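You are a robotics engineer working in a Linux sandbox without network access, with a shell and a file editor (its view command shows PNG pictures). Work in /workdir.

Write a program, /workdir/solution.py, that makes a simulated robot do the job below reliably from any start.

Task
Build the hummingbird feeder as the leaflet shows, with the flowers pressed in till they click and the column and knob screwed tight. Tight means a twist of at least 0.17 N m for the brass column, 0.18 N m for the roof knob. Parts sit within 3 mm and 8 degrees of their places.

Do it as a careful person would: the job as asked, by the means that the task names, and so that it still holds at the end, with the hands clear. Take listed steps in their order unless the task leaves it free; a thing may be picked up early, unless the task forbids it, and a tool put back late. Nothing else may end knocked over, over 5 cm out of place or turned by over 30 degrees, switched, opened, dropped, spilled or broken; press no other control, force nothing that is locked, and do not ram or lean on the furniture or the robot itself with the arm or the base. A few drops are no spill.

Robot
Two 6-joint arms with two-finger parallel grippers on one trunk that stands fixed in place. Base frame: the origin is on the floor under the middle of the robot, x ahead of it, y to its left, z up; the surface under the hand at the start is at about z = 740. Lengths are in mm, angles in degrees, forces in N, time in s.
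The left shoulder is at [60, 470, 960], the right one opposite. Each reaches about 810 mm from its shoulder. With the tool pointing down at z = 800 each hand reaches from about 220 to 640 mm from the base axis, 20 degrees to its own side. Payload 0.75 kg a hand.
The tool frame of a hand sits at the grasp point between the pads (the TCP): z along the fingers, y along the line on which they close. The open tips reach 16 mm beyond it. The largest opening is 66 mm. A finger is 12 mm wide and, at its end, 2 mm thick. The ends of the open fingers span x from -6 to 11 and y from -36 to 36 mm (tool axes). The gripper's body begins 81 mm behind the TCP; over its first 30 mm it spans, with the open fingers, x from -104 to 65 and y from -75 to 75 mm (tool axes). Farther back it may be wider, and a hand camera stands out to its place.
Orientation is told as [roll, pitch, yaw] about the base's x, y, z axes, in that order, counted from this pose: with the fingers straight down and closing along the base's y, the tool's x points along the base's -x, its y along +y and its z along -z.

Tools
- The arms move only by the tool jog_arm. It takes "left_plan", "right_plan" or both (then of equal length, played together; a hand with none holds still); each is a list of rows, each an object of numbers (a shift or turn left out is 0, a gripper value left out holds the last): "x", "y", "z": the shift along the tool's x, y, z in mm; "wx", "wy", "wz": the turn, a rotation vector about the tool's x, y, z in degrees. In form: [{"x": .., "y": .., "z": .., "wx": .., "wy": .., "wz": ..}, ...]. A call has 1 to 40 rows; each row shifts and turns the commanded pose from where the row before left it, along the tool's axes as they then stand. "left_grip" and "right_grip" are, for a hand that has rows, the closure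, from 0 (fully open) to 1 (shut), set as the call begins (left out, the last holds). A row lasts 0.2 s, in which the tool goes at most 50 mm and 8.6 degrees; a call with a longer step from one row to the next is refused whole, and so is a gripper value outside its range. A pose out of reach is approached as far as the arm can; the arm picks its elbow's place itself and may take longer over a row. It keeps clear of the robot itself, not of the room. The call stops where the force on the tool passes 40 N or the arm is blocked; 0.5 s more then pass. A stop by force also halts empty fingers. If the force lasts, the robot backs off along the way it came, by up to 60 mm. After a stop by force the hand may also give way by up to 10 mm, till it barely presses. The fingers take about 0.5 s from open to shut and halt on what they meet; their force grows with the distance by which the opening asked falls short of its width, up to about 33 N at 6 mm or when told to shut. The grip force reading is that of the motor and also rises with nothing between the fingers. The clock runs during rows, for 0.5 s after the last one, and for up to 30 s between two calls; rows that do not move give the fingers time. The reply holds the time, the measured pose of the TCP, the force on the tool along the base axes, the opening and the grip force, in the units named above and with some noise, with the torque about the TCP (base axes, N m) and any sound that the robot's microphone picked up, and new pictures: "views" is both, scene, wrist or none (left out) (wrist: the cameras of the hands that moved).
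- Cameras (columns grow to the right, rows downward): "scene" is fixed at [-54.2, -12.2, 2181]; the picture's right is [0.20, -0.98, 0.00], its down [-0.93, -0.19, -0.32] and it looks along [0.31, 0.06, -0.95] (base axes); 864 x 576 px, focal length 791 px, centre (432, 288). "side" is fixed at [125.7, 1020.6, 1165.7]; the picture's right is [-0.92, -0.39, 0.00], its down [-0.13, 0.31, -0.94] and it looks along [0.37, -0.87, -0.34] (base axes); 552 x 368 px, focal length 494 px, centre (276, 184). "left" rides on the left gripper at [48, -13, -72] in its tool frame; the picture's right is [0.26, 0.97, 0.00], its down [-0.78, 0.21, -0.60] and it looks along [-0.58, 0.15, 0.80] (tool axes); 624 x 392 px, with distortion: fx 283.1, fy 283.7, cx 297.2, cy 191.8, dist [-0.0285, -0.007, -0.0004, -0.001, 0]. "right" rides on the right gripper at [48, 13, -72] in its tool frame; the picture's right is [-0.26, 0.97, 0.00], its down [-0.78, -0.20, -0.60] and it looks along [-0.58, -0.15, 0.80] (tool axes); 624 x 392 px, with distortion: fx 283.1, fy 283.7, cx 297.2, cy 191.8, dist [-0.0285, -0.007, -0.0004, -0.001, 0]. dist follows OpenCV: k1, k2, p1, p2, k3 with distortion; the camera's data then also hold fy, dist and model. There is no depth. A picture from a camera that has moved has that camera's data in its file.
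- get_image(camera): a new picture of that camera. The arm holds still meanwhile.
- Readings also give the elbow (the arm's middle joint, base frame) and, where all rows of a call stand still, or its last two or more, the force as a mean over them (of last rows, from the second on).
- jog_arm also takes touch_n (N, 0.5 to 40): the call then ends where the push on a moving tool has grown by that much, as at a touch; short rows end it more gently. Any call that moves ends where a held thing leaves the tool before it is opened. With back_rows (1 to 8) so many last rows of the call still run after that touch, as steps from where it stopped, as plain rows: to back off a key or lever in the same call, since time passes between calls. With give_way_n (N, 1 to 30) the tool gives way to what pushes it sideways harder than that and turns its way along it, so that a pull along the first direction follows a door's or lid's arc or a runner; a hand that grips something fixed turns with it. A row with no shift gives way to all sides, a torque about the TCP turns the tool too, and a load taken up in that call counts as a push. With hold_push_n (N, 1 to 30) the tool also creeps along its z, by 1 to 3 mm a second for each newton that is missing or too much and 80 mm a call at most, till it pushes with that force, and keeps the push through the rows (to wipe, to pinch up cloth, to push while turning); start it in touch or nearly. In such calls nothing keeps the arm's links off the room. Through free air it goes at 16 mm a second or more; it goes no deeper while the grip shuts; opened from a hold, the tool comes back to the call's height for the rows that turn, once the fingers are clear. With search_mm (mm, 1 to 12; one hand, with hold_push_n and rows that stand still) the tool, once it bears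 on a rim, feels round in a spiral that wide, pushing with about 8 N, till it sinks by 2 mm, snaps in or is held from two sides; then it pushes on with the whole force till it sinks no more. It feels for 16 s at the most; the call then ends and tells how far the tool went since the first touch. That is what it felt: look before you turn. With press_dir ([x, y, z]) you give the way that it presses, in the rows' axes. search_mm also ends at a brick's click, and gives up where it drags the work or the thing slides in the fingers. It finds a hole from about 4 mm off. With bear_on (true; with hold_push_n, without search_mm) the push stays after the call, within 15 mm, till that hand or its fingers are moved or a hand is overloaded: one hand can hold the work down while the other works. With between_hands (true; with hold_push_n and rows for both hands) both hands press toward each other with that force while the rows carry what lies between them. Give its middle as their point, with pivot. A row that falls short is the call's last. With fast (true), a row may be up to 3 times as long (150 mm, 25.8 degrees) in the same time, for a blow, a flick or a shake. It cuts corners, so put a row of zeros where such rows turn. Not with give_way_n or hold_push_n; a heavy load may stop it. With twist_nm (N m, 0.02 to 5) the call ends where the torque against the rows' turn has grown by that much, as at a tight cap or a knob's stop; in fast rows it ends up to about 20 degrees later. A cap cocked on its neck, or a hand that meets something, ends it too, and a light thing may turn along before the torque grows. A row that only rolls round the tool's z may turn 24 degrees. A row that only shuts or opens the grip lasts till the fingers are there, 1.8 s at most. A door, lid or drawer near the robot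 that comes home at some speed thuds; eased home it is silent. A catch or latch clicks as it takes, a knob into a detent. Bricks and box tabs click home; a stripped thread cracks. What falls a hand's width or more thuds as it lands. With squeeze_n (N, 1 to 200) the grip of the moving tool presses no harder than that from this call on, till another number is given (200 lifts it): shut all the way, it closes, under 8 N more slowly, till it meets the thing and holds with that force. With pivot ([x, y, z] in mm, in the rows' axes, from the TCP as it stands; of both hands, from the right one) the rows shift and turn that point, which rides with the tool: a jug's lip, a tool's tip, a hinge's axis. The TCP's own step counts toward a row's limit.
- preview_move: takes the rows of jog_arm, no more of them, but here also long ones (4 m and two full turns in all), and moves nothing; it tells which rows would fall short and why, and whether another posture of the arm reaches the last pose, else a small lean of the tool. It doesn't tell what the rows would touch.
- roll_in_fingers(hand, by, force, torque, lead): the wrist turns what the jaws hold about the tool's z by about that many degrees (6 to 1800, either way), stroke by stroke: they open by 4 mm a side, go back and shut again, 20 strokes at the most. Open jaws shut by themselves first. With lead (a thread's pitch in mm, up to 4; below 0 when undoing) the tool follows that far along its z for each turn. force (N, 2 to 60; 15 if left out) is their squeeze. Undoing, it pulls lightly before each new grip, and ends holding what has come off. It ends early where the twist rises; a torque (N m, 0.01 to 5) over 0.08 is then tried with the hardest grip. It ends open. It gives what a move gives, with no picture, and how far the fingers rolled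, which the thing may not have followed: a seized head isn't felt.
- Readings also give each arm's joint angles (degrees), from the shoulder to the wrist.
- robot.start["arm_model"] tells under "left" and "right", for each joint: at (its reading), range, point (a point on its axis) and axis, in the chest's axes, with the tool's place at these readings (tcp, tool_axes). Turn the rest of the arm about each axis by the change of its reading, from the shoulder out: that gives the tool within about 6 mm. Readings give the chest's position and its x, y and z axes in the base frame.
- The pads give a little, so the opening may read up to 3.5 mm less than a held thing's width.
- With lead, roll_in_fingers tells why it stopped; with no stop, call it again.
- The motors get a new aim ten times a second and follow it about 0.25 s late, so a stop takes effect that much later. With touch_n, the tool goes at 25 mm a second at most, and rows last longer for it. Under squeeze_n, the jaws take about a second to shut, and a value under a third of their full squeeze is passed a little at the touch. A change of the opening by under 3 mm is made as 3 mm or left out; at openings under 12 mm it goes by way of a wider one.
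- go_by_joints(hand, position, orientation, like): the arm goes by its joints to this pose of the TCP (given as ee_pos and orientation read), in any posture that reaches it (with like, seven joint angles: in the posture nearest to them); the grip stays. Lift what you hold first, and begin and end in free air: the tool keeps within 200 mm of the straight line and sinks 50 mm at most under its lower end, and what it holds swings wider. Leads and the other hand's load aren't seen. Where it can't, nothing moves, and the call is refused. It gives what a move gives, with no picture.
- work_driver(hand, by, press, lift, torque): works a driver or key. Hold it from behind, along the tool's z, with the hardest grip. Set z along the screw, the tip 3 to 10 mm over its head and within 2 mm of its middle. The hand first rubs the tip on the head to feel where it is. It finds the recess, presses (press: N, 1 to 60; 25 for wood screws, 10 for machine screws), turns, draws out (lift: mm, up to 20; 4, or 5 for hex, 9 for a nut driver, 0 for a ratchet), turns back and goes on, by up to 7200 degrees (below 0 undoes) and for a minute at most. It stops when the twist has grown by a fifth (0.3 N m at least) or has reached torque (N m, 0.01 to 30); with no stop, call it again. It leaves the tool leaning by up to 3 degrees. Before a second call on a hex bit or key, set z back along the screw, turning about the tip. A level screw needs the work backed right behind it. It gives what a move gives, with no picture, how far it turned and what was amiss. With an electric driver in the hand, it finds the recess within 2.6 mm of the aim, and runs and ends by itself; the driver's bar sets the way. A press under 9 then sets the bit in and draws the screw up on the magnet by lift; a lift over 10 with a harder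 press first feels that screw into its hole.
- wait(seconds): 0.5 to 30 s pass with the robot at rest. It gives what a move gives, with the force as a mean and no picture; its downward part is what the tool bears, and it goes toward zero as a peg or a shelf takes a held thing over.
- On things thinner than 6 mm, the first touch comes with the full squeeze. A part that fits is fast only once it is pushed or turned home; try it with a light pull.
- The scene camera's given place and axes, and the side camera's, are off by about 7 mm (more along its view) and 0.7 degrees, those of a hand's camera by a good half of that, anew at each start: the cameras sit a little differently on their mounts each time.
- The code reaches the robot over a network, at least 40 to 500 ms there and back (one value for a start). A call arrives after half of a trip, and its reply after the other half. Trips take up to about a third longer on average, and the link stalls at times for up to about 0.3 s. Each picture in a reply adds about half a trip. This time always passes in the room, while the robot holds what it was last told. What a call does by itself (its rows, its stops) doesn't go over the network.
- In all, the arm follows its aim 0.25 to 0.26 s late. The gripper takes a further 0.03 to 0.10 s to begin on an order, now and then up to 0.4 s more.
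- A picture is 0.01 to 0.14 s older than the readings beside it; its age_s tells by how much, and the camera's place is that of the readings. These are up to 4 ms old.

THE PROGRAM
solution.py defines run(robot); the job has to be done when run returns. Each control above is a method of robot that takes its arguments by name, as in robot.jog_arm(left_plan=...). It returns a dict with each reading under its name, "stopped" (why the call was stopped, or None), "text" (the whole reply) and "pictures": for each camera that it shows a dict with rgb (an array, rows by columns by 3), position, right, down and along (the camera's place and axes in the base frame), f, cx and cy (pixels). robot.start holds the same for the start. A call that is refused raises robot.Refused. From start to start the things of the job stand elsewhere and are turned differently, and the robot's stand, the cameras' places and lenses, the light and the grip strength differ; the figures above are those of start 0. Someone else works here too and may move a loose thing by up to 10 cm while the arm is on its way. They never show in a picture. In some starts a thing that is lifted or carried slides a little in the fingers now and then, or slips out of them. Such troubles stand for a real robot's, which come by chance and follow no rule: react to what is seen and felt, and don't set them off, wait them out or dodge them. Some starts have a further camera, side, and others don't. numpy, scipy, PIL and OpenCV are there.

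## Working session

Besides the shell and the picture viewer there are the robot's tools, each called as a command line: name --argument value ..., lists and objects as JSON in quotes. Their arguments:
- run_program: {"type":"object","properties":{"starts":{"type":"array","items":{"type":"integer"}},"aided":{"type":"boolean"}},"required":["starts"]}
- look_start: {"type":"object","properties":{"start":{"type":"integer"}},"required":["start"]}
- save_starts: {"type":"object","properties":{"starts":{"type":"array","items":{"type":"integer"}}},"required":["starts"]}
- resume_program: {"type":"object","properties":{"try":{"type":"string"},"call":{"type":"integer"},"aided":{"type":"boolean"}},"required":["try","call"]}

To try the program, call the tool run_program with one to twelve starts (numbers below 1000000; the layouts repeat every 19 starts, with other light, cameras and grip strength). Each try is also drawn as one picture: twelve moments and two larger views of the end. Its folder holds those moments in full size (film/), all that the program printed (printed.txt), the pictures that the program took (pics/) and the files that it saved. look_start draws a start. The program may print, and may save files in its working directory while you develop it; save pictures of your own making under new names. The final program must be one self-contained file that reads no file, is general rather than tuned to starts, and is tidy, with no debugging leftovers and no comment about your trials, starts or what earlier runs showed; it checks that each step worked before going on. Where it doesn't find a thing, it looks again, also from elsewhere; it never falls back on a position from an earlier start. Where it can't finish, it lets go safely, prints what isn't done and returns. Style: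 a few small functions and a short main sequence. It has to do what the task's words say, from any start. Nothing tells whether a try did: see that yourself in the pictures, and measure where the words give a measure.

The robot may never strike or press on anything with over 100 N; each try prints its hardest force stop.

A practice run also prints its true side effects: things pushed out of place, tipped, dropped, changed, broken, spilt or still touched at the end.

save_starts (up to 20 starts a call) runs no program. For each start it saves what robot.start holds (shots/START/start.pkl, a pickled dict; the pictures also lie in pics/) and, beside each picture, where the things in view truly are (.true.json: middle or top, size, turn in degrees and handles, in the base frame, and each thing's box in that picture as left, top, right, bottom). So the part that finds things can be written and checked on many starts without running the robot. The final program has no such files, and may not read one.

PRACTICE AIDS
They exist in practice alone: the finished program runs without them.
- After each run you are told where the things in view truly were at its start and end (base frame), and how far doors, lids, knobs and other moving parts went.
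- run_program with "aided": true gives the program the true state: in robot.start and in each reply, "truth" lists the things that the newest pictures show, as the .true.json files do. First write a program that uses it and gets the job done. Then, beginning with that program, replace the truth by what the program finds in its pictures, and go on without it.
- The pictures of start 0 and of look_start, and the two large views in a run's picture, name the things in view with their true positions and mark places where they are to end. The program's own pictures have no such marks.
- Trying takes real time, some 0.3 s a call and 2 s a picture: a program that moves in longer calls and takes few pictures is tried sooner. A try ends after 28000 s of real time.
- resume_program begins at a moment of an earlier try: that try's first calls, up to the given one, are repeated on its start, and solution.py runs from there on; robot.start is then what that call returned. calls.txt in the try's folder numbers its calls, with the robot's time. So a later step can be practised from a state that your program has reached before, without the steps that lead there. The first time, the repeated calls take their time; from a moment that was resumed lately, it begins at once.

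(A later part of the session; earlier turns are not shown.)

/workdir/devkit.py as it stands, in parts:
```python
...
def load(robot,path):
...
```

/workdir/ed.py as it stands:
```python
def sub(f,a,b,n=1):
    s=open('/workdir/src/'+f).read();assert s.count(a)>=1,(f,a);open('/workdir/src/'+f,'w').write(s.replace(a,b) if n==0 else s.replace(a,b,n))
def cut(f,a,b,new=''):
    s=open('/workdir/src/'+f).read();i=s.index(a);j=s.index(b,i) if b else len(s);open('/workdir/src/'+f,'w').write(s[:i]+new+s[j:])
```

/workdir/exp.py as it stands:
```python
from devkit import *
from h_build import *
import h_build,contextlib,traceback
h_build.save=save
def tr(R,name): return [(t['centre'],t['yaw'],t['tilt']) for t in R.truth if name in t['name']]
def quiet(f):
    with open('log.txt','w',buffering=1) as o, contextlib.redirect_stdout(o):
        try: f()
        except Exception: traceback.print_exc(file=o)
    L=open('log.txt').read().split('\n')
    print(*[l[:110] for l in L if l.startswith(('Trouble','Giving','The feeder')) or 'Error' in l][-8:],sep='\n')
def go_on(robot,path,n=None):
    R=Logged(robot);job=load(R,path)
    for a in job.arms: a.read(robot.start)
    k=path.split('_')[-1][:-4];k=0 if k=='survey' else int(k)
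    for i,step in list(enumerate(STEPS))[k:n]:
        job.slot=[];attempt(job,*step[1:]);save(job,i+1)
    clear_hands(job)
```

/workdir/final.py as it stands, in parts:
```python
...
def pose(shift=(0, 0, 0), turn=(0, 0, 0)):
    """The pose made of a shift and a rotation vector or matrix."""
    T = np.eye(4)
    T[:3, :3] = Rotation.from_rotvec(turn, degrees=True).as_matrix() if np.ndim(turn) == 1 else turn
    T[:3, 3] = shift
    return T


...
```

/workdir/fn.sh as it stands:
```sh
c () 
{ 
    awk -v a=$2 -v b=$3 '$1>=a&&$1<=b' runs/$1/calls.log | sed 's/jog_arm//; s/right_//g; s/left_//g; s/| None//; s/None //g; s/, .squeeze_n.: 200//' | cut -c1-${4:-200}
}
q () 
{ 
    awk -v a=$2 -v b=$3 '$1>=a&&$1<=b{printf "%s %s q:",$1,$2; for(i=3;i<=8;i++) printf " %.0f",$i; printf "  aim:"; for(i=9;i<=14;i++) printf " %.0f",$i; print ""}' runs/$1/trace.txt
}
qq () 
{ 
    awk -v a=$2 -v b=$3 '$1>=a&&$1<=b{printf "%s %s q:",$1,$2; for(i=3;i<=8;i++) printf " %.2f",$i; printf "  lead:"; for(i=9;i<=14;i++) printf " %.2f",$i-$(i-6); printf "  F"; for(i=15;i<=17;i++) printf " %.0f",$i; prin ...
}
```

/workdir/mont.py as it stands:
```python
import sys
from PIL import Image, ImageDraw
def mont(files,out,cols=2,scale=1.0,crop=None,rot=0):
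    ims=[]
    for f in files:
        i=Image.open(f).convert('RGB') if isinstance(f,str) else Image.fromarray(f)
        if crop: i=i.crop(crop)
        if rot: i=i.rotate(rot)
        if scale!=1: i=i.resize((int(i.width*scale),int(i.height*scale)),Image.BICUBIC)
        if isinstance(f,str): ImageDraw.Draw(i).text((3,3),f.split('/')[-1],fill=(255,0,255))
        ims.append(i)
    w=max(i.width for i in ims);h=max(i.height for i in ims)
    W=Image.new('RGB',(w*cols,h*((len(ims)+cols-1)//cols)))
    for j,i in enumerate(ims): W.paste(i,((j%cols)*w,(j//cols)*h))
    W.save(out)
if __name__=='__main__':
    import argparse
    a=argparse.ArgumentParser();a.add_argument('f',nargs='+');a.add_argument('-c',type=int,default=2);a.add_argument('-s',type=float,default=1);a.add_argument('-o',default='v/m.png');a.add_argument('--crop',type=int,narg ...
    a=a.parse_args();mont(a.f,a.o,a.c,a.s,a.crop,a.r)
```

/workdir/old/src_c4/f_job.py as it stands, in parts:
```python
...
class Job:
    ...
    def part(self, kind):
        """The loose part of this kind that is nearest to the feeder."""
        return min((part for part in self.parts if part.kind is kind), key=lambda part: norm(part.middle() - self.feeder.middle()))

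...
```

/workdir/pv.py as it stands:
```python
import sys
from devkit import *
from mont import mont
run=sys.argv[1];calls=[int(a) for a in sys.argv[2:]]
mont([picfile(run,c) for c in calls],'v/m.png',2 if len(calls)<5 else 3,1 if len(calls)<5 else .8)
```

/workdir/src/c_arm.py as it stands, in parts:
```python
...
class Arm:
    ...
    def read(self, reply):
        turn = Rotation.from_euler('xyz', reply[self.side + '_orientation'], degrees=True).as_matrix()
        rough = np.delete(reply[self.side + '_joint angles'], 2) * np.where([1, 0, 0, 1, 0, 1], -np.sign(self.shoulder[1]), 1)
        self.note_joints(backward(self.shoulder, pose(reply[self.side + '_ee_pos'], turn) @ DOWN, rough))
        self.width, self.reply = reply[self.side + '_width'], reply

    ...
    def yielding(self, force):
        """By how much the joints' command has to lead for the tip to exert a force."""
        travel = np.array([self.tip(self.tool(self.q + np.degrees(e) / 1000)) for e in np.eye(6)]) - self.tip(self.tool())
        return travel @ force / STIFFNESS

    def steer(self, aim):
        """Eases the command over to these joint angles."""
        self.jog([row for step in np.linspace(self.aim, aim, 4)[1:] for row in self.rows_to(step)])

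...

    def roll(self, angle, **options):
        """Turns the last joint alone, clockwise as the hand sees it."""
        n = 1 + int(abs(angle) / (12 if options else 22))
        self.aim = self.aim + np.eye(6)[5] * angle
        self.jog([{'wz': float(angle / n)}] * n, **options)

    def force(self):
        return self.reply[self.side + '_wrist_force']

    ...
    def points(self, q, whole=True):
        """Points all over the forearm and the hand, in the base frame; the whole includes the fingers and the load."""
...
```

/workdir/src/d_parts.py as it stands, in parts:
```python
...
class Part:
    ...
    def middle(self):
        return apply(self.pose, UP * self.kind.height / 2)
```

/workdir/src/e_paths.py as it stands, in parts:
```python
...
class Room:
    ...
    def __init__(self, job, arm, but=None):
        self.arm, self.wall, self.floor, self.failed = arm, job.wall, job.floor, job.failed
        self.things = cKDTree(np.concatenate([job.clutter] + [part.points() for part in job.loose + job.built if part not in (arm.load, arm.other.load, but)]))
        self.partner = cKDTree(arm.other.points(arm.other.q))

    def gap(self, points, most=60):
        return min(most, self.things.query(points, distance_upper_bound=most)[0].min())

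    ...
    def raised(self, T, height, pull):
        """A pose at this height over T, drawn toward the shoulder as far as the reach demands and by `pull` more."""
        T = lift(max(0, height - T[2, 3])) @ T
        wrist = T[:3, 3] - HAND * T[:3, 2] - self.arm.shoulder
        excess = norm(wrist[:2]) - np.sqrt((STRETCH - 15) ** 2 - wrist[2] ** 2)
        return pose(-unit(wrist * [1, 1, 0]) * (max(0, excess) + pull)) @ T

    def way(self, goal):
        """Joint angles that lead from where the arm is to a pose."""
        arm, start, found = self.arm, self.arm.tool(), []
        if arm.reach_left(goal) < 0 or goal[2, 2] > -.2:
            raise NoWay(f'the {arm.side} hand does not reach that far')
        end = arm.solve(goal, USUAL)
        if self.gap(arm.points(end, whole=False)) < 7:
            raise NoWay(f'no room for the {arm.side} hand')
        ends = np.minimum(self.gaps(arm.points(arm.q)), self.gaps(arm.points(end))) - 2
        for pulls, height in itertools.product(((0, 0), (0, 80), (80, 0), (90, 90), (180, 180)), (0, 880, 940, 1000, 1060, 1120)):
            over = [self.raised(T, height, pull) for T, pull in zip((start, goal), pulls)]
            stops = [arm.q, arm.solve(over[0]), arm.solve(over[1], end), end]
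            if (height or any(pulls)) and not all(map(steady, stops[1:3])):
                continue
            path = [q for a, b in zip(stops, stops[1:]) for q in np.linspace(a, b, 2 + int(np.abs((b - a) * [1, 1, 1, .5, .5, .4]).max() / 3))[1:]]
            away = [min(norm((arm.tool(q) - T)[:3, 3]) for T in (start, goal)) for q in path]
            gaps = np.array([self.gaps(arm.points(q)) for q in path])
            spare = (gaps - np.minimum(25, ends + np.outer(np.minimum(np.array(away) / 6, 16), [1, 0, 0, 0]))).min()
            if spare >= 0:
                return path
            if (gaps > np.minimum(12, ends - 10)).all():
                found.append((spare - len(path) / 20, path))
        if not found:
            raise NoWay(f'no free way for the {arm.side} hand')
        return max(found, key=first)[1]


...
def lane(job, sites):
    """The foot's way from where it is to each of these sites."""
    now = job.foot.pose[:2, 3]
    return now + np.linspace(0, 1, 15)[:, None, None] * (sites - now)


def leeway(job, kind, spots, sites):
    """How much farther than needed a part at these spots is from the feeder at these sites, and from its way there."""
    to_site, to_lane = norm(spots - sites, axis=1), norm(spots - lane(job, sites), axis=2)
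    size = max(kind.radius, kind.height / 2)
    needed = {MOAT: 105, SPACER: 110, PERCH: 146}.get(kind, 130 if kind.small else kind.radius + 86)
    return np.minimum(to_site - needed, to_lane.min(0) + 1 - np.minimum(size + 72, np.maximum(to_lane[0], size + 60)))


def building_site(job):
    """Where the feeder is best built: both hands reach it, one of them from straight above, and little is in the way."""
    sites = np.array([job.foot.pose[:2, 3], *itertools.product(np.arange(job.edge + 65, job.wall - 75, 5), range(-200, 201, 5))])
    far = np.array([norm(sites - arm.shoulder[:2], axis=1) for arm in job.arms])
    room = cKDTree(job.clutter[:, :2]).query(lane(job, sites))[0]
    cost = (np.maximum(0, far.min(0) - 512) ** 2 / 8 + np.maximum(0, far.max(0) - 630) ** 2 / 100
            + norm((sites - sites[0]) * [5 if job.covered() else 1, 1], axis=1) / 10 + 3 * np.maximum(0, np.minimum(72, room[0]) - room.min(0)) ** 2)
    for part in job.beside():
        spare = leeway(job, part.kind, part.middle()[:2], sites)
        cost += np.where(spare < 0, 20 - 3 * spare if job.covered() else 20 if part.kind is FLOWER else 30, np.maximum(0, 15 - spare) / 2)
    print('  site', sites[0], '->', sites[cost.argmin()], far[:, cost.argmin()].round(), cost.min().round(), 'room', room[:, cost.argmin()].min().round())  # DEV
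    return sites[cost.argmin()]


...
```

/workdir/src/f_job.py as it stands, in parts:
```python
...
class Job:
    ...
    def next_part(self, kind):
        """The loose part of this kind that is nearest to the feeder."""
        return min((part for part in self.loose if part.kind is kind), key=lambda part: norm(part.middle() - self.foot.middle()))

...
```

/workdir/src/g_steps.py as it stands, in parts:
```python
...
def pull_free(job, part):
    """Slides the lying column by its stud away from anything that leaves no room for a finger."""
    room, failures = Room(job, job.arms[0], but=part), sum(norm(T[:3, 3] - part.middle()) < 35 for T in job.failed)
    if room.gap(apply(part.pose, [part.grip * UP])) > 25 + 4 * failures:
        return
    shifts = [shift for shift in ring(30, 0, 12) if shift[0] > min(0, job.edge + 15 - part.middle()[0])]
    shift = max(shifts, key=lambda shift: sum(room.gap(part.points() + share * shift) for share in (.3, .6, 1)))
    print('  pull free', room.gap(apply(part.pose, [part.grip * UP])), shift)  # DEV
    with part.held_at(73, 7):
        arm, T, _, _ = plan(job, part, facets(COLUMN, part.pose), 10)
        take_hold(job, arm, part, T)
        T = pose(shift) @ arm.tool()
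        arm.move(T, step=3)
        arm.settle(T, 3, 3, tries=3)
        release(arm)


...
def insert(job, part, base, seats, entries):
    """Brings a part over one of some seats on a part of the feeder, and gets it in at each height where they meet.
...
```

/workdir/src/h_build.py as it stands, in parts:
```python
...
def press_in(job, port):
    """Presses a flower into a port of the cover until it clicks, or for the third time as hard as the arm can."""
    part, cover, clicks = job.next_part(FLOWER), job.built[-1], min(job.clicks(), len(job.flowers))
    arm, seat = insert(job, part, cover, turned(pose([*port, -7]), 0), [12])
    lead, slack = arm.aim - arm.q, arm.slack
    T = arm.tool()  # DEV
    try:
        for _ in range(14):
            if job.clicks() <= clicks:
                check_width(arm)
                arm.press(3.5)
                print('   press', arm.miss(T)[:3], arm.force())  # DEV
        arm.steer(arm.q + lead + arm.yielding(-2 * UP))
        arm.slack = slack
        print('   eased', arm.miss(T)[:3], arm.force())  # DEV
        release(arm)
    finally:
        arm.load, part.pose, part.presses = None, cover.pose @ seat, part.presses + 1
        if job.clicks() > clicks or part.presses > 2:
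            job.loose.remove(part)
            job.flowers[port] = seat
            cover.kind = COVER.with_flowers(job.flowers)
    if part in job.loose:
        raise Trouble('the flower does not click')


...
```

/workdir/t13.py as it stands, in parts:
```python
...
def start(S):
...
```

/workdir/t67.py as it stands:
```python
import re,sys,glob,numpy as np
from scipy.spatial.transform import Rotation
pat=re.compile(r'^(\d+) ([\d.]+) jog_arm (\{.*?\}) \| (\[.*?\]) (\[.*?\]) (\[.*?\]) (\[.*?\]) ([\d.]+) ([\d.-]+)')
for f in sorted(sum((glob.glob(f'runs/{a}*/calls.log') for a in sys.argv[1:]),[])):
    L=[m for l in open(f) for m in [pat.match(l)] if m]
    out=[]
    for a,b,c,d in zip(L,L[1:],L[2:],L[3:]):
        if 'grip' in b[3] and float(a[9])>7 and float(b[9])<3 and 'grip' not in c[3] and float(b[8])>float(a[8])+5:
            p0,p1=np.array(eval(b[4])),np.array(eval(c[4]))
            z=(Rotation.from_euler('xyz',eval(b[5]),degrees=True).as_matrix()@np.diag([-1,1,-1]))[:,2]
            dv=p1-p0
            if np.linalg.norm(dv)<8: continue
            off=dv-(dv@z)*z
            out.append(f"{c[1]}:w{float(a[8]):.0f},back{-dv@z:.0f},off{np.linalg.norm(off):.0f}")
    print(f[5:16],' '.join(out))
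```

```bash
cd /workdir; . fn.sh; sed -n 187,258p runs/052_start82/log.txt | cut -c1-190 | grep -v "   press\|peck"; c 052_start82 596 618 170; python pv.py 052_start82 $(awk '$1>=594&&$1<=730&&$3=="get_image"{print $1}' runs/052_start82/calls.log | tr '\n' ' ' | awk '{print $1,$2}')
```

```text
== checkpoint 11 call 593 t 1171
  pull free 15.097004230042616 [ 7.76 28.98  0.  ]
  plan column right tilt 70 final [342. -84. 753.] cost 23 here 5
  seen [-0.27 -0.2  -0.    0.06  0.08  0.14] 0.78 0.41
  touched 11.6 3.4
  gripped 6.6 [-0.2  -0.74 -0.08] 33.1
  jog: right right hand out of reach, approached as far as the arm can: row 10 (row 10: joint 2 at its end (1 is at the shoulder); short by 3.0 mm and 0.0 degrees)
  jog: right right hand out of reach, approached as far as the arm can: row 1 (row 1: joint 2 at its end (1 is at the shoulder); short by 9.0 mm and 1.0 degrees)
  jog: right right hand out of reach, approached as far as the arm can: row 1 (row 1: joint 2 at its end (1 is at the shoulder); short by 7.0 mm and 1.0 degrees)
  jog: right right hand out of reach, approached as far as the arm can: row 1 (row 1: joint 2 at its end (1 is at the shoulder); short by 5.0 mm and 1.0 degrees)
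  plan column right tilt 90 RELAY [ 459. -202.  751.] cost 178 here 118
  rebase right [-0.5  0.3 -4.6 -0.7  2.6  0.5]
  seen [ 0.08 -1.55  0.32 -0.01  0.04  0.24] 0.79 0.81
  jog: right stopped in row 6 (right hand): the force on the tool passed its limit at 44 N (the readings are from after the stop); the commanded pose is now the measured one
Trouble: the right hand was stopped: stopped in row 6 (right hand): the force on the tool passed its limit at 44 N (the readings are from after the stop); the commanded pose is now the measu
TROUBLE at call 616 
  rebase right [-0.4  0.3  0.3  1.7 -0.5 -2.1]
  found feeder [338.61  36.88 740.13] 3.0 0.65
  track [0.75 0.78] [ 0.2  -1.78 -1.98  0.   -0.01  1.25] other [ 0.54 -1.49  1.45] [0.23 2.06 2.3 ] [0.33 2.6  2.12] hold  top [ 0.1 -0.2  0.2  1.9] [0.74 0.89 0.   0.79 0.37 0.81]
  rebase left [-0.3 -2.4  0.9 -0.1 -0.6 -0.1]
  as expected? 0.68 [348.75 -64.66 753.33]
  plan column right tilt 70 final [339.  35. 908.] cost 152 here 131
  seen [-0.03  0.16 -0.78  0.49  0.27  0.73] 0.74 0.72
  touched 24.8 4.5
  gripped 23.8 [-0.32 -1.83 -0.94] 32.1
DROPPED column 7 [ 347.66 -101.95  927.8 ]
Trouble: dev drop
TROUBLE at call 662 
  rebase left [-2.1 -0.2 -0.4  2.9 -0.  -2.8]
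  found feeder [338.89  37.13 740.2 ] -1.0 0.65
  track [0.78 0.78] [ 0.06 -1.55 -1.81  0.14 -0.07 -0.21] other [ 0.07 -1.37  1.35] [0.38 1.36 2.52] [0.15 2.18 2.11] hold  top [ 0.1  0.3  0.1 -0.7] [0.74 0.89 0.   0.78 0.38 0.81]
  as expected? 0.2 [341.27 -73.48 752.56]
  table [(np.float64(0.7), array([377., -86., 751.]))]
  found [('column', array([417.91, -94.36, 752.4 ]), 92, np.float64(0.7))]
  pull free 16.890974564468927 [21.21 21.21  0.  ]
  plan column right tilt -90 final [418. -94. 752.] cost 269 here 128
  seen [-0.71 -0.13 -0.54  0.16  0.52 -0.67] 0.77 0.74
Trouble: something keeps the fingers from the column
TROUBLE at call 695 
  found feeder [343.91  37.12 740.1 ] 1.0 0.64
  track [0.77 0.77] [-0.08 -1.19 -1.9   0.05 -0.06  1.09] other [ 0.56 -1.37  1.04] [0.46 1.6  2.29] [0.48 1.9  2.19] hold  top [0.1 0.2 0.1 1.7] [0.74 0.9  0.   0.75 0.39 0.82]
  as expected? 0.69 [417.79 -95.03 752.4 ]
  pull free 16.275280358476323 [21.21 21.21  0.  ]
  plan column right tilt 80 final [418. -95. 752.] cost 289 here 135
Trouble: no room for the right hand
TROUBLE at call 724 
  found feeder [343.95  37.37 740.16] 1.0 0.64
  track [0.76 0.76] [ 0.25 -1.33 -2.16  0.01 -0.06  0.19] other [ 0.51 -1.35  1.38] [0.32 1.66 2.6 ] [0.46 2.57 1.96] hold  top [0.1 0.3 0.4 0.2] [0.75 0.89 0.   0.73 0.32 0.82]
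  as expected? 0.72 [418.07 -95.27 752.29]
  pull free 16.429226478452062 [21.21 21.21  0.  ]
  plan column right tilt -110 final [418. -95. 752.] cost 289 here 132
  seen [ 0.29 -0.87 -0.15 -1.04 -0.06 -0.3 ] 0.69 0.76
  touched 14.5 5.0
  gripped 6.9 [0.79 0.15 1.71] 18.4
  jog: right right hand out of reach, approached as far as the arm can: row 1 (row 1: the arm can't take that pose from this posture; short by 0.0 mm and 4.0 degrees)
  plan column right tilt -115 RELAY [ 459. -202.  751.] cost 75 here 12
  seen [-0.02  0.84 -3.29 -0.3   0.21 -0.85] 0.68 0.75
  touched 24.8 6.3
  gripped 24.1 [ 0.51 -0.58  0.02] 31.1
  hold [  0.11  -0.23  -2.35 -13.17   0.06  -5.99] 0.52 24.1
  set down [ 1.18  0.86  5.38  0.23 -0.    0.15] [-9.4, -4.0, 4.6]
  plan column right tilt 65 final [345.  36. 908.] cost 20 here 0
  seen [-0.48  2.1   0.91 -0.27  0.01 -1.01] 0.73 0.67
  touched 24.8 4.5
  gripped 24.1 [-0.86 -1.39 -0.45] 31.1
  hold [-0.08  0.26 -1.07  0.64  0.74  0.69] 0.49 24.1
  track [0.69 0.69 0.71] [ 0.85 -0.18  0.74 -0.01 -0.06  1.15] other [-0.64 -1.81 -2.68] [-0.1  -1.56 -3.38] hold [ 0.24 -0.19 -0.38  0.97  0.96  1.15] top [-0.   0.2  0.   2.6] [0.53 0.   0
  lowered 1 [-0.2   0.21 -0.21 -0.2   0.04  0.26] [-0.3, -6.5, -0.7]
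  track [0.74 0.75] [ 0.69 -0.35  0.57  0.02 -0.04  0.9 ] other [ 0.23 -1.96 -3.25] hold  top [-0.  -0.  -0.7 -0.8] [0.   0.   0.   0.66 0.28 0.78 0.77]
  top 0.77 0.69 -0.7
== checkpoint 12 call 829 t 1778
596 1184.0  {'plan': 12, 'grip': 0.0} | [450.6, -91.0, 817.4] [2.2, 22.0, -0.8] [-11.5, -8.6, 0.0] [0.09, -0.13, -0.02] 66.0 0.1  
597 1184.0 get_image {'camera': 'right'}  | taken
598 1185.7  {'plan': 1, 'grip': 0.7575757575757576} | [441.2, -92.9, 793.2] [2.0, 22.6, -0.6] [11.7, 8.9, -1.3] [-0.07, 0.11, 0.0] 15.8 0.0  
599 1187.1  {'plan': 3} | [435.9, -90.4, 780.8] [2.5, 21.8, -0.8] [9.1, 7.6, -3.5] [-0.02, 0.06, 0.02] 15.8 0.1  
600 1188.3  {'plan': 3} | [429.8, -91.1, 769.2] [2.0, 22.1, -1.0] [-4.4, -3.4, 0.9] [0.06, -0.11, -0.04] 15.8 0.1  
601 1189.6  {'plan': 3} | [426.4, -89.5, 758.4] [2.2, 21.9, -0.8] [2.7, 2.1, 1.1] [-0.07, 0.11, 0.04] 15.8 0.0  
602 1190.5  {'plan': 1} | [425.6, -90.2, 756.3] [2.2, 21.9, -0.6] [4.6, 2.2, 5.8] [-0.17, 0.12, 0.02] 15.8 0.0  
603 1196.1  {'plan': 1, 'squeeze_n': 5, 'grip': 1.0} | [425.7, -92.0, 756.3] [2.1, 22.3, -1.1] [1.5, -0.2, 7.5] [-0.11, 0.02, 0.04] 11.6 3.4  
604 1197.0  {'plan': 1, 'grip': 1.0} | [425.2, -90.8, 756.3] [2.2, 22.3, -1.2] [-3.3, -3.9, 4.3] [0.01, 0.07, 0.05] 6.6 33.1  
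605 1199.7  {'plan': 11} | [432.2, -69.2, 756.4] [1.8, 22.3, -1.3] [-10.4, -10.4, 3.9] [0.07, -0.12, 0.01] 6.6 33.0  right hand out of reach, approached as far as the arm
606 1200.5  {'plan': 1} | [432.3, -69.1, 756.4] [1.9, 22.3, -1.3] [3.5, -1.2, 9.2] [-0.11, 0.2, 0.08] 6.6 32.9  right hand out of reach, approached as far as the arm can:
607 1201.4  {'plan': 1} | [432.3, -69.1, 756.4] [2.1, 22.1, -1.4] [11.0, 2.6, 12.7] [-0.18, 0.35, 0.17] 6.6 33.1  right hand out of reach, approached as far as the arm ca
608 1202.3  {'plan': 1} | [432.2, -69.1, 756.4] [2.0, 22.1, -1.7] [-0.9, -7.5, 9.0] [-0.01, -0.03, 0.06] 6.6 32.9  right hand out of reach, approached as far as the arm c
609 1203.3  {'plan': 1, 'grip': 0.7333333333333334} | [432.0, -69.2, 756.3] [2.1, 22.3, -1.6] [4.3, -3.7, 12.5] [-0.12, 0.03, 0.04] 16.2 0.0  
610 1204.4  {'plan': 2} | [430.0, -69.8, 759.7] [1.9, 23.4, -1.5] [-10.8, -7.9, 1.3] [0.04, -0.15, -0.04] 17.5 0.1  
611 1205.4  {'plan': 1} | [435.5, -70.4, 771.0] [1.9, 23.1, -1.8] [-10.9, -8.5, 0.5] [0.09, -0.1, -0.01] 17.5 0.0  
612 1206.6  {'plan': 1, 'grip': 0.0} | [436.6, -71.0, 770.3] [1.7, 22.9, -1.8] [-7.4, -6.9, 2.4] [0.11, -0.12, -0.01] 65.7 0.1  
613 1219.8  {'plan': 33, 'grip': 0.0} | [395.8, -70.5, 838.1] [1.2, 0.8, -2.3] [-5.0, -18.5, 10.5] [1.31, 0.03, 0.21] 64.0 0.0  
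614 1219.8 get_image {'camera': 'right'}  | taken
615 1221.3  {'plan': 2, 'grip': 0.3484848484848485} | [394.1, -65.8, 817.1] [1.9, 1.2, -2.6] [5.3, -4.9, 17.7] [1.45, 0.3, 0.18] 42.2 0.1  
616 1223.5  {'plan': 6} | [398.9, -61.8, 815.7] [3.7, -0.2, -0.9] [-3.7, -4.9, 5.6] [0.82, -0.3, 0.2] 42.2 0.0 | stopped in row 6 (right hand): the force on the tool pass
617 1224.4  {'plan': 1, 'grip': 0.0} | [336.7, 419.6, 1026.8] [-0.1, -3.3, -6.9] [-0.1, 0.5, -3.3] [-0.03, -0.16, 0.0] 66.0 0.1  
618 1225.9  {'plan': 4} | [397.3, -65.9, 853.6] [3.1, 0.3, -1.5] [-0.5, -1.3, -4.0] [0.13, -0.02, -0.01] 42.9 0.0  
```

View /workdir/v/m.png

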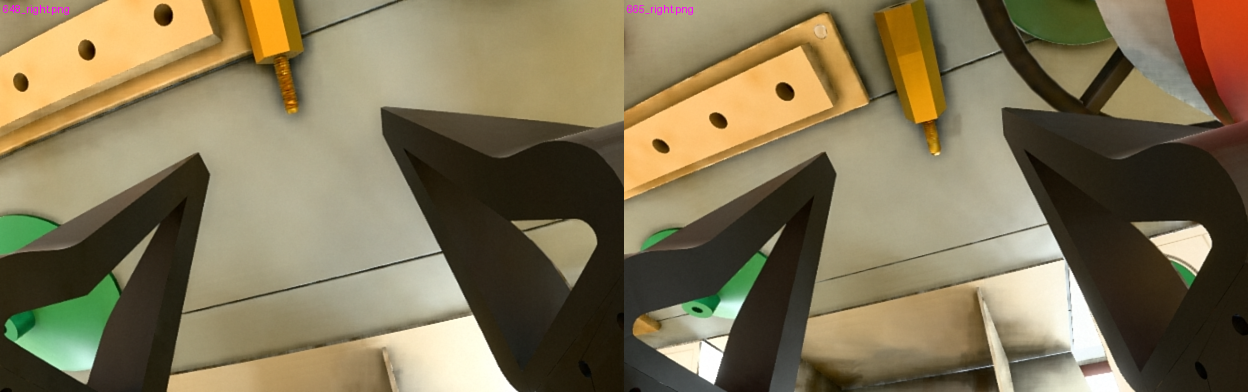

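```bash
cd /workdir; cat > t69.py <<'EOF'
from exp import *
import e_paths,io
old=e_paths.leeway
def lee(n):
    def leeway(job, kind, spots, sites):
        to_site, to_lane = norm(spots - sites, axis=1), norm(spots - lane(job, sites), axis=2)
        size = max(kind.radius, kind.height / 2)
        needed = {MOAT: 105, SPACER: 110, PERCH: 146, COLUMN:n}.get(kind, 130 if kind.small else kind.radius + 86)
        return np.minimum(to_site - needed, to_lane.min(0) + 1 - np.minimum(size + 72, np.maximum(to_lane[0], size + 60)))
    return leeway
seen={}
for f in sorted(glob.glob('runs/0{49,50,52}*/state_survey.pkl'.replace('{49,50,52}','[45][902]'))):
    if not f[5:8] in('049','050','052'): continue
    n=int(f.split('start')[1].split('/')[0]);job=load(None,f)
    out=[]
    for need in (130,145,155):
        e_paths.leeway=lee(need)
        with contextlib.redirect_stdout(io.StringIO()): s=building_site(job)
        col=job.next_part(COLUMN)
        out.append(f"{s.round()} d{norm(col.middle()[:2]-s):.0f} mv {[p.kind.name[:3] for p in job.loose if e_paths.leeway(job,p.kind,p.middle()[:2],s[None])<0]}")
    seen.setdefault(n%19,[]).append((n,out))
for k in sorted(seen):
    for n,o in seen[k]: print(k,n,o[0],'|',o[1] if o[1]!=o[0] else '=','|',o[2] if o[2]!=o[1] else '=')
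EOF
python t69.py
```

```text
0 57 [384.  75.] d236 mv ['flo', 'flo'] | = | =
0 76 [387.  75.] d237 mv ['flo', 'flo'] | = | =
1 58 [365.  70.] d329 mv ['flo', 'flo'] | = | =
1 77 [365.  70.] d328 mv ['flo', 'flo'] | = | =
2 59 [407.  95.] d314 mv ['spa', 'flo'] | = | =
2 78 [408.  95.] d314 mv ['spa', 'flo'] | = | =
3 60 [384.  75.] d358 mv [] | = | =
3 60 [385.  75.] d357 mv [] | = | =
3 79 [388.  75.] d355 mv [] | = | =
4 61 [368. 110.] d278 mv ['flo'] | = | =
4 80 [367. 110.] d275 mv ['flo'] | = | =
5 62 [368. -60.] d268 mv ['kno', 'flo'] | = | =
5 81 [360. -55.] d268 mv ['kno', 'flo'] | = | =
6 63 [334.  35.] d131 mv ['flo', 'flo'] | [349.  70.] d160 mv ['ant', 'flo', 'flo'] | [349.  80.] d170 mv ['ant', 'flo', 'flo']
6 82 [334.  35.] d132 mv ['flo', 'flo'] | [354.  70.] d160 mv ['ant', 'flo', 'flo'] | [334.  75.] d169 mv ['ant', 'flo', 'flo']
7 64 [390.  80.] d320 mv ['flo', 'flo'] | = | =
8 65 [383.  60.] d371 mv ['flo'] | = | =
9 66 [413.  95.] d607 mv ['bas'] | = | =
10 48 [390.  75.] d478 mv ['ant'] | = | =
16 54 [388.  75.] d290 mv ['ant'] | = | =
17 55 [ 375. -110.] d349 mv ['kno'] | = | =
17 55 [ 374. -110.] d349 mv ['kno'] | = | =
18 56 [348.  95.] d335 mv ['spa'] | = | =
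18 75 [348.  95.] d336 mv ['spa'] | = | =
```

```bash
cd /workdir; sed -i "s/runs\/0{49,50,52}\*/runs\/048*/; s/if not f\[5:8\] in('049','050','052'): continue/pass/" t69.py; python t69.py; cat > /tmp/e.py <<'EOF'
import sys; sys.path.insert(0,'/workdir')
from ed import *
sub('e_paths.py',"{MOAT: 105, SPACER: 110, PERCH: 146}","{MOAT: 105, SPACER: 110, PERCH: 146, COLUMN: 145}")
sub('e_paths.py',"self.arm, self.wall, self.floor, self.failed = arm, job.wall, job.floor, job.failed","self.arm, self.edge, self.wall, self.floor, self.failed = arm, job.edge, job.wall, job.floor, job.failed")
sub('e_paths.py',"(max(0, excess) + pull)) @ T","max(excess + max(0, pull), pull)) @ T")
sub('e_paths.py',"""        for pulls, height in itertools.product(((0, 0), (0, 80), (80, 0), (90, 90), (180, 180)), (0, 880, 940, 1000, 1060, 1120)):
""","""        inward = [(-110, 0)] * bool(arm.load and start[0, 3] < self.edge + 70)  # takes a load away from the table's edge
        for pulls, height in itertools.product(inward + [(0, 0), (0, 80), (80, 0), (90, 90), (180, 180)], (0, 880, 940, 1000, 1060, 1120)):
""")
sub('g_steps.py',"""    shift = max(shifts, key=lambda shift: sum(room.gap(part.points() + share * shift) for share in (.3, .6, 1)))
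""","""    shift = max(shifts, key=lambda shift: sum(room.gap(part.points() + share * shift) for share in (.3, .6, 1))
                + min(0, leeway(job, COLUMN, (part.middle() + shift)[:2], job.foot.pose[None, :2, 3])[0]))
""")
sub('h_build.py',"""        arm.steer(arm.q + lead + arm.yielding(-2 * UP))
        arm.slack = slack
""","""        arm.ease(lead, slack)
""")
sub('c_arm.py','''    def roll(self, angle, **options):
''','''    def ease(self, lead, slack):
        """Ends a press, going back to the command's earlier lead. It goes in steps, as the robot may have given way by itself."""
        for aim in np.linspace(self.aim, self.q + lead + self.yielding(-2 * UP), 2 + int(max(0, self.force()[2]) / 9))[1:]:
            self.steer(aim)
            if self.force()[2] < 3:
                break
        self.slack = slack

    def roll(self, angle, **options):
''')
EOF
python /tmp/e.py; python - <<'EOF'
import re,glob,numpy as np
# force after the ease versus before
for f in sorted(glob.glob('/workdir/runs/052*/log.txt')):
    L=open(f).read().split('\n');o=[]
    for a,b in zip(L,L[1:]):
        if b.startswith('   eased') and a.startswith('   press'):
            g=lambda s:(float(s.split('[')[1].split(']')[0].split()[2]),eval(s[s.rindex('['):])[2])
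            o.append('%.0f>%.0f(%+.1f)'%(g(a)[1],g(b)[1],g(b)[0]-g(a)[0]))
    print(f[14:25],*o)
EOF
python t67.py 052 | cut -c1-420
```

```text
8 46 [388.  65.] d374 mv ['flo'] | = | =
9 47 [413.  90.] d604 mv ['bas'] | = | =
10 48 [389.  75.] d477 mv ['ant'] | = | =
11 49 [409. -85.] d438 mv ['flo'] | = | =
12 50 [406. 105.] d131 mv ['ant'] | [386.  75.] d95 mv ['ant', 'col'] | =
13 51 [395. 105.] d210 mv ['flo'] | = | =
14 52 [413.  95.] d537 mv ['bas', 'flo'] | = | =
15 53 [380. -65.] d209 mv ['spa', 'flo', 'flo', 'flo'] | = | =
052_start75 26>7(+0.2) 19>6(+0.2) 23>4(+0.3) 25>3(+0.0) 37>9(+0.6) 38>7(+0.4)
052_start76 18>11(-0.3) 22>7(-0.3) 11>3(+0.2) 17>8(-0.1) 31>2(-0.0)
052_start77 21>11(-0.1) 24>7(+0.3) 18>7(+0.0) 20>5(+0.0)
052_start78 25>10(+0.4) 26>5(+1.0) 18>7(+0.2) 22>6(+0.2) 39>8(+1.2) 32>2(+1.2)
052_start79 20>3(+0.4) 24>4(-0.1) 20>9(+0.2) 20>7(+0.3) 12>-2(+23.2) 36>9(+0.0)
052_start80 21>8(-0.0) 17>7(+0.2) 17>6(+0.2) 22>5(+0.4) 34>12(+0.3) 37>5(+0.6) 38>-1(+32.8) 37>6(+0.7)
052_start81 17>6(+0.1) 20>12(-0.1) 17>8(+0.1) 14>5(+0.1)
052_start82 19>6(+0.2) 21>7(+0.1) 16>8(+0.1) 22>8(+0.3)
052_start75 58:w28,back34,off3 90:w12,back49,off4 136:w25,back41,off3 174:w27,back41,off4 194:w0,back45,off2 265:w25,back38,off2 381:w25,back33,off5 427:w25,back44,off2 480:w26,back44,off1 527:w26,back38,off3 565:w26,back42,off1 604:w26,back43,off1 627:w26,back37,off0 657:w26,back36,off5 681:w26,back38,off1 710:w26,back42,off2 729:w7,back40,off4 834:w21,back44,off3 925:w23,back40,off1 959:w24,back46,off2 1038:w26,bac
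052_start76 58:w26,back36,off8 84:w26,back34,off5 121:w12,back39,off11 172:w25,back37,off14 210:w27,back40,off11 248:w25,back33,off6 287:w25,back39,off8 396:w25,back40,off3 437:w25,back35,off8 478:w26,back40,off9 516:w26,back42,off3 554:w26,back37,off7 585:w26,back38,off6 609:w26,back39,off5 640:w26,back39,off5 670:w26,back38,off6 692:w24,back42,off6 765:w24,back46,off4 858:w24,back40,off5 890:w24,back44,off0 923:w27
052_start77 61:w26,back36,off5 80:w26,back34,off7 119:w12,back46,off2 140:w0,back45,off1 199:w25,back39,off6 257:w27,back43,off2 303:w25,back34,off7 345:w25,back37,off7 384:w25,back44,off1 424:w26,back36,off3 462:w26,back44,off2 500:w26,back37,off3 533:w26,back43,off2
052_start78 59:w28,back39,off2 82:w26,back37,off3 110:w12,back51,off4 154:w25,back36,off7 188:w12,back46,off4 248:w25,back40,off3 292:w27,back42,off0 313:w0,back45,off4 374:w25,back39,off1 414:w25,back40,off1 455:w25,back50,off6 494:w26,back27,off14 646:w26,back42,off2 686:w26,back42,off5 723:w26,back43,off2 750:w26,back36,off1 774:w25,back38,off1 806:w26,back42,off7 833:w25,back39,off2 963:w21,back49,off5 1053:w24,b
052_start79 81:w12,back49,off3 99:w0,back46,off2 158:w25,back39,off8 205:w27,back41,off8 244:w25,back37,off6 429:w25,back38,off4 463:w25,back45,off1 504:w26,back44,off2 543:w26,back41,off6 576:w26,back43,off1 615:w26,back42,off1 642:w26,back65,off4 666:w26,back37,off4 696:w26,back40,off3 721:w26,back38,off4 783:w24,back47,off5 874:w24,back39,off3 906:w24,back46,off3 936:w27,back47,off3 1064:w26,back46,off3
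052_start80 59:w26,back37,off3 96:w12,back50,off7 115:w0,back46,off2 173:w25,back41,off3 222:w27,back40,off6 261:w25,back38,off4 301:w25,back38,off3 343:w25,back44,off2 384:w26,back39,off2 416:w26,back43,off3 451:w26,back40,off2 489:w26,back42,off4 517:w26,back38,off6 543:w26,back39,off3 569:w25,back59,off2 599:w26,back41,off2
052_start81 56:w27,back39,off3 78:w26,back38,off3 101:w12,back60,off12 150:w25,back40,off8 189:w27,back43,off2 235:w25,back26,off19 256:w0,back46,off4 319:w25,back38,off6 356:w25,back39,off2 399:w26,back42,off4 439:w26,back40,off3 474:w26,back39,off3 515:w26,back38,off2 582:w24,back44,off5 672:w24,back39,off2 707:w25,back38,off3 739:w26,back43,off1 859:w27,back43,off2
052_start82 59:w26,back33,off3 73:w0,back39,off1 127:w26,back37,off2 160:w12,back41,off2 206:w25,back40,off6 251:w27,back41,off4 298:w25,back37,off1 339:w25,back40,off1 385:w25,back42,off3 439:w26,back43,off3 474:w26,back42,off1 513:w26,back40,off9 558:w26,back37,off1 592:w26,back38,off3 772:w7,back30,off6 795:w24,back42,off1 826:w24,back44,off2 915:w21,back39,off3 982:w23,back45,off2 1021:w27,back45,off2 1157:w27,ba
```

```bash
cd /workdir; . fn.sh; qq 052_start79 632 642; c 052_start79 636 641 400; grep -h "" runs/052_start79/calls.log | sed -n 639p
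```

```text
632 1 q: -47.23 35.20 69.33 2.57 77.32 86.53  lead: -0.21 3.65 1.11 -0.20 0.23 0.25  F 2 -2 24
633 1 q: -47.22 35.19 69.36 2.58 77.29 86.54  lead: -0.22 4.03 1.26 -0.21 0.26 0.25  F 6 -5 29
634 1 q: -47.20 35.12 69.47 2.58 77.24 86.55  lead: -0.23 4.46 1.34 -0.21 0.30 0.24  F 0 -0 28
635 1 q: -47.21 35.24 69.35 2.57 77.35 86.54  lead: -0.23 4.72 1.64 -0.21 0.20 0.24  F 3 -4 34
636 1 q: -47.21 35.18 69.52 2.58 77.13 86.54  lead: -0.22 5.15 1.65 -0.23 0.42 0.25  F 7 -8 39
637 1 q: -47.26 35.07 69.63 2.59 76.94 86.58  lead: -0.18 5.62 1.70 -0.25 0.55 0.21  F 4 -4 7
638 1 q: -47.26 35.07 69.63 2.59 76.94 86.58  lead: -0.18 5.99 1.89 -0.26 0.55 0.21  F 3 -4 8
639 1 q: -47.29 35.09 69.61 2.69 76.95 86.53  lead: -0.15 6.34 2.09 -0.37 0.55 0.26  F 3 -3 12
640 1 q: -47.33 32.86 69.00 2.74 76.77 86.91  lead: -0.06 3.54 0.71 -0.20 0.27 -0.03  F -0 1 -2
641 1 q: -47.29 32.72 68.59 2.77 76.73 86.67  lead: -0.10 3.67 1.13 -0.23 0.30 0.21  F 0 -1 -3
642 1 q: -47.25 28.43 63.41 2.78 83.51 86.65  lead: -0.13 3.90 0.50 -0.21 0.80 0.04  F -1 -1 -4
636 1308.2  {'plan': 3} | [409.7, 105.1, 895.2] [-1.7, 2.6, -134.4] [7.0, -7.8, 38.6] [0.04, -0.01, -0.01] 26.2 30.7  
637 1310.2  {'plan': 3} | [409.6, 104.6, 895.7] [-1.5, 2.6, -134.5] [3.7, -4.0, 7.3] [0.25, 0.13, 0.01] 26.2 30.6  
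638 1311.7  {'plan': 3} | [409.6, 104.6, 895.7] [-1.5, 2.6, -134.5] [3.1, -3.8, 7.5] [0.25, -0.01, 0.02] 26.2 30.3  
639 1313.2  {'plan': 3} | [409.7, 104.6, 895.6] [-1.5, 2.7, -134.5] [2.8, -3.3, 11.9] [0.18, 0.11, -0.02] 26.2 30.9  
640 1314.7  {'plan': 3} | [413.3, 100.4, 918.5] [1.5, 2.6, -134.8] [-0.1, 0.6, -2.3] [0.1, 0.05, -0.05] 26.2 30.6  
641 1316.2  {'plan': 1, 'grip': 0.4363636363636363} | [415.1, 99.2, 921.9] [2.1, 2.6, -134.5] [0.2, -0.6, -2.9] [-0.11, -0.06, -0.01] 37.5 0.1  
639 1313.2 jog_arm {'left_plan': 3} | [409.7, 104.6, 895.6] [-1.5, 2.7, -134.5] [2.8, -3.3, 11.9] [0.18, 0.11, -0.02] 26.2 30.9 | None 
```

```bash
cd /workdir; cat > /tmp/e.py <<'EOF'
import sys; sys.path.insert(0,'/workdir')
from ed import *
sub('e_paths.py',"20 if part.kind is FLOWER else 30,","{FLOWER: 20, COLUMN: 60}.get(part.kind, 30),")
sub('g_steps.py',"+ min(0, leeway(job, COLUMN","+ 2 * min(0, leeway(job, COLUMN")
cut('c_arm.py','    def ease(self','    def roll(self','''    def ease(self, lead, slack):
        """Ends a press, going back to the command's earlier lead. It goes in steps, as the robot may have given way by itself."""
        goal = self.q + lead + self.yielding(-2 * UP)
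        for aim in np.linspace(self.aim, goal, 2 + int(np.abs(goal - self.aim)[:3].max() / .9))[1:]:
            self.steer(aim)
            if self.force()[2] < 3:
                break
        self.slack = slack

''')
EOF
python /tmp/e.py; sed -i "s/runs\/048\*/runs\/0[45][89021]*/" t69.py; python t69.py | grep "^6 \|^12 \|^13 \|^18 \|^16 "
```

```text
6 6 [334.  35.] d131 mv ['flo', 'flo'] | [349.  70.] d160 mv ['ant', 'flo', 'flo'] | [349.  80.] d170 mv ['ant', 'flo', 'flo']
6 6 [334.  40.] d135 mv ['flo', 'flo'] | [349.  70.] d160 mv ['ant', 'flo', 'flo'] | [344.  80.] d171 mv ['ant', 'flo', 'flo']
6 63 [334.  35.] d131 mv ['flo', 'flo'] | [349.  70.] d160 mv ['ant', 'flo', 'flo'] | [349.  80.] d170 mv ['ant', 'flo', 'flo']
6 82 [334.  35.] d132 mv ['flo', 'flo'] | [354.  70.] d160 mv ['ant', 'flo', 'flo'] | [334.  75.] d169 mv ['ant', 'flo', 'flo']
12 50 [406. 105.] d131 mv ['ant'] | [376. 135.] d148 mv ['ant'] | [376. 145.] d158 mv ['ant']
13 51 [395. 105.] d210 mv ['flo'] | = | =
16 16 [386.  75.] d290 mv ['ant'] | = | =
16 16 [388.  75.] d288 mv ['ant'] | = | =
16 54 [388.  75.] d290 mv ['ant'] | = | =
18 56 [348.  95.] d335 mv ['spa'] | = | =
18 75 [348.  95.] d336 mv ['spa'] | = | =
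```

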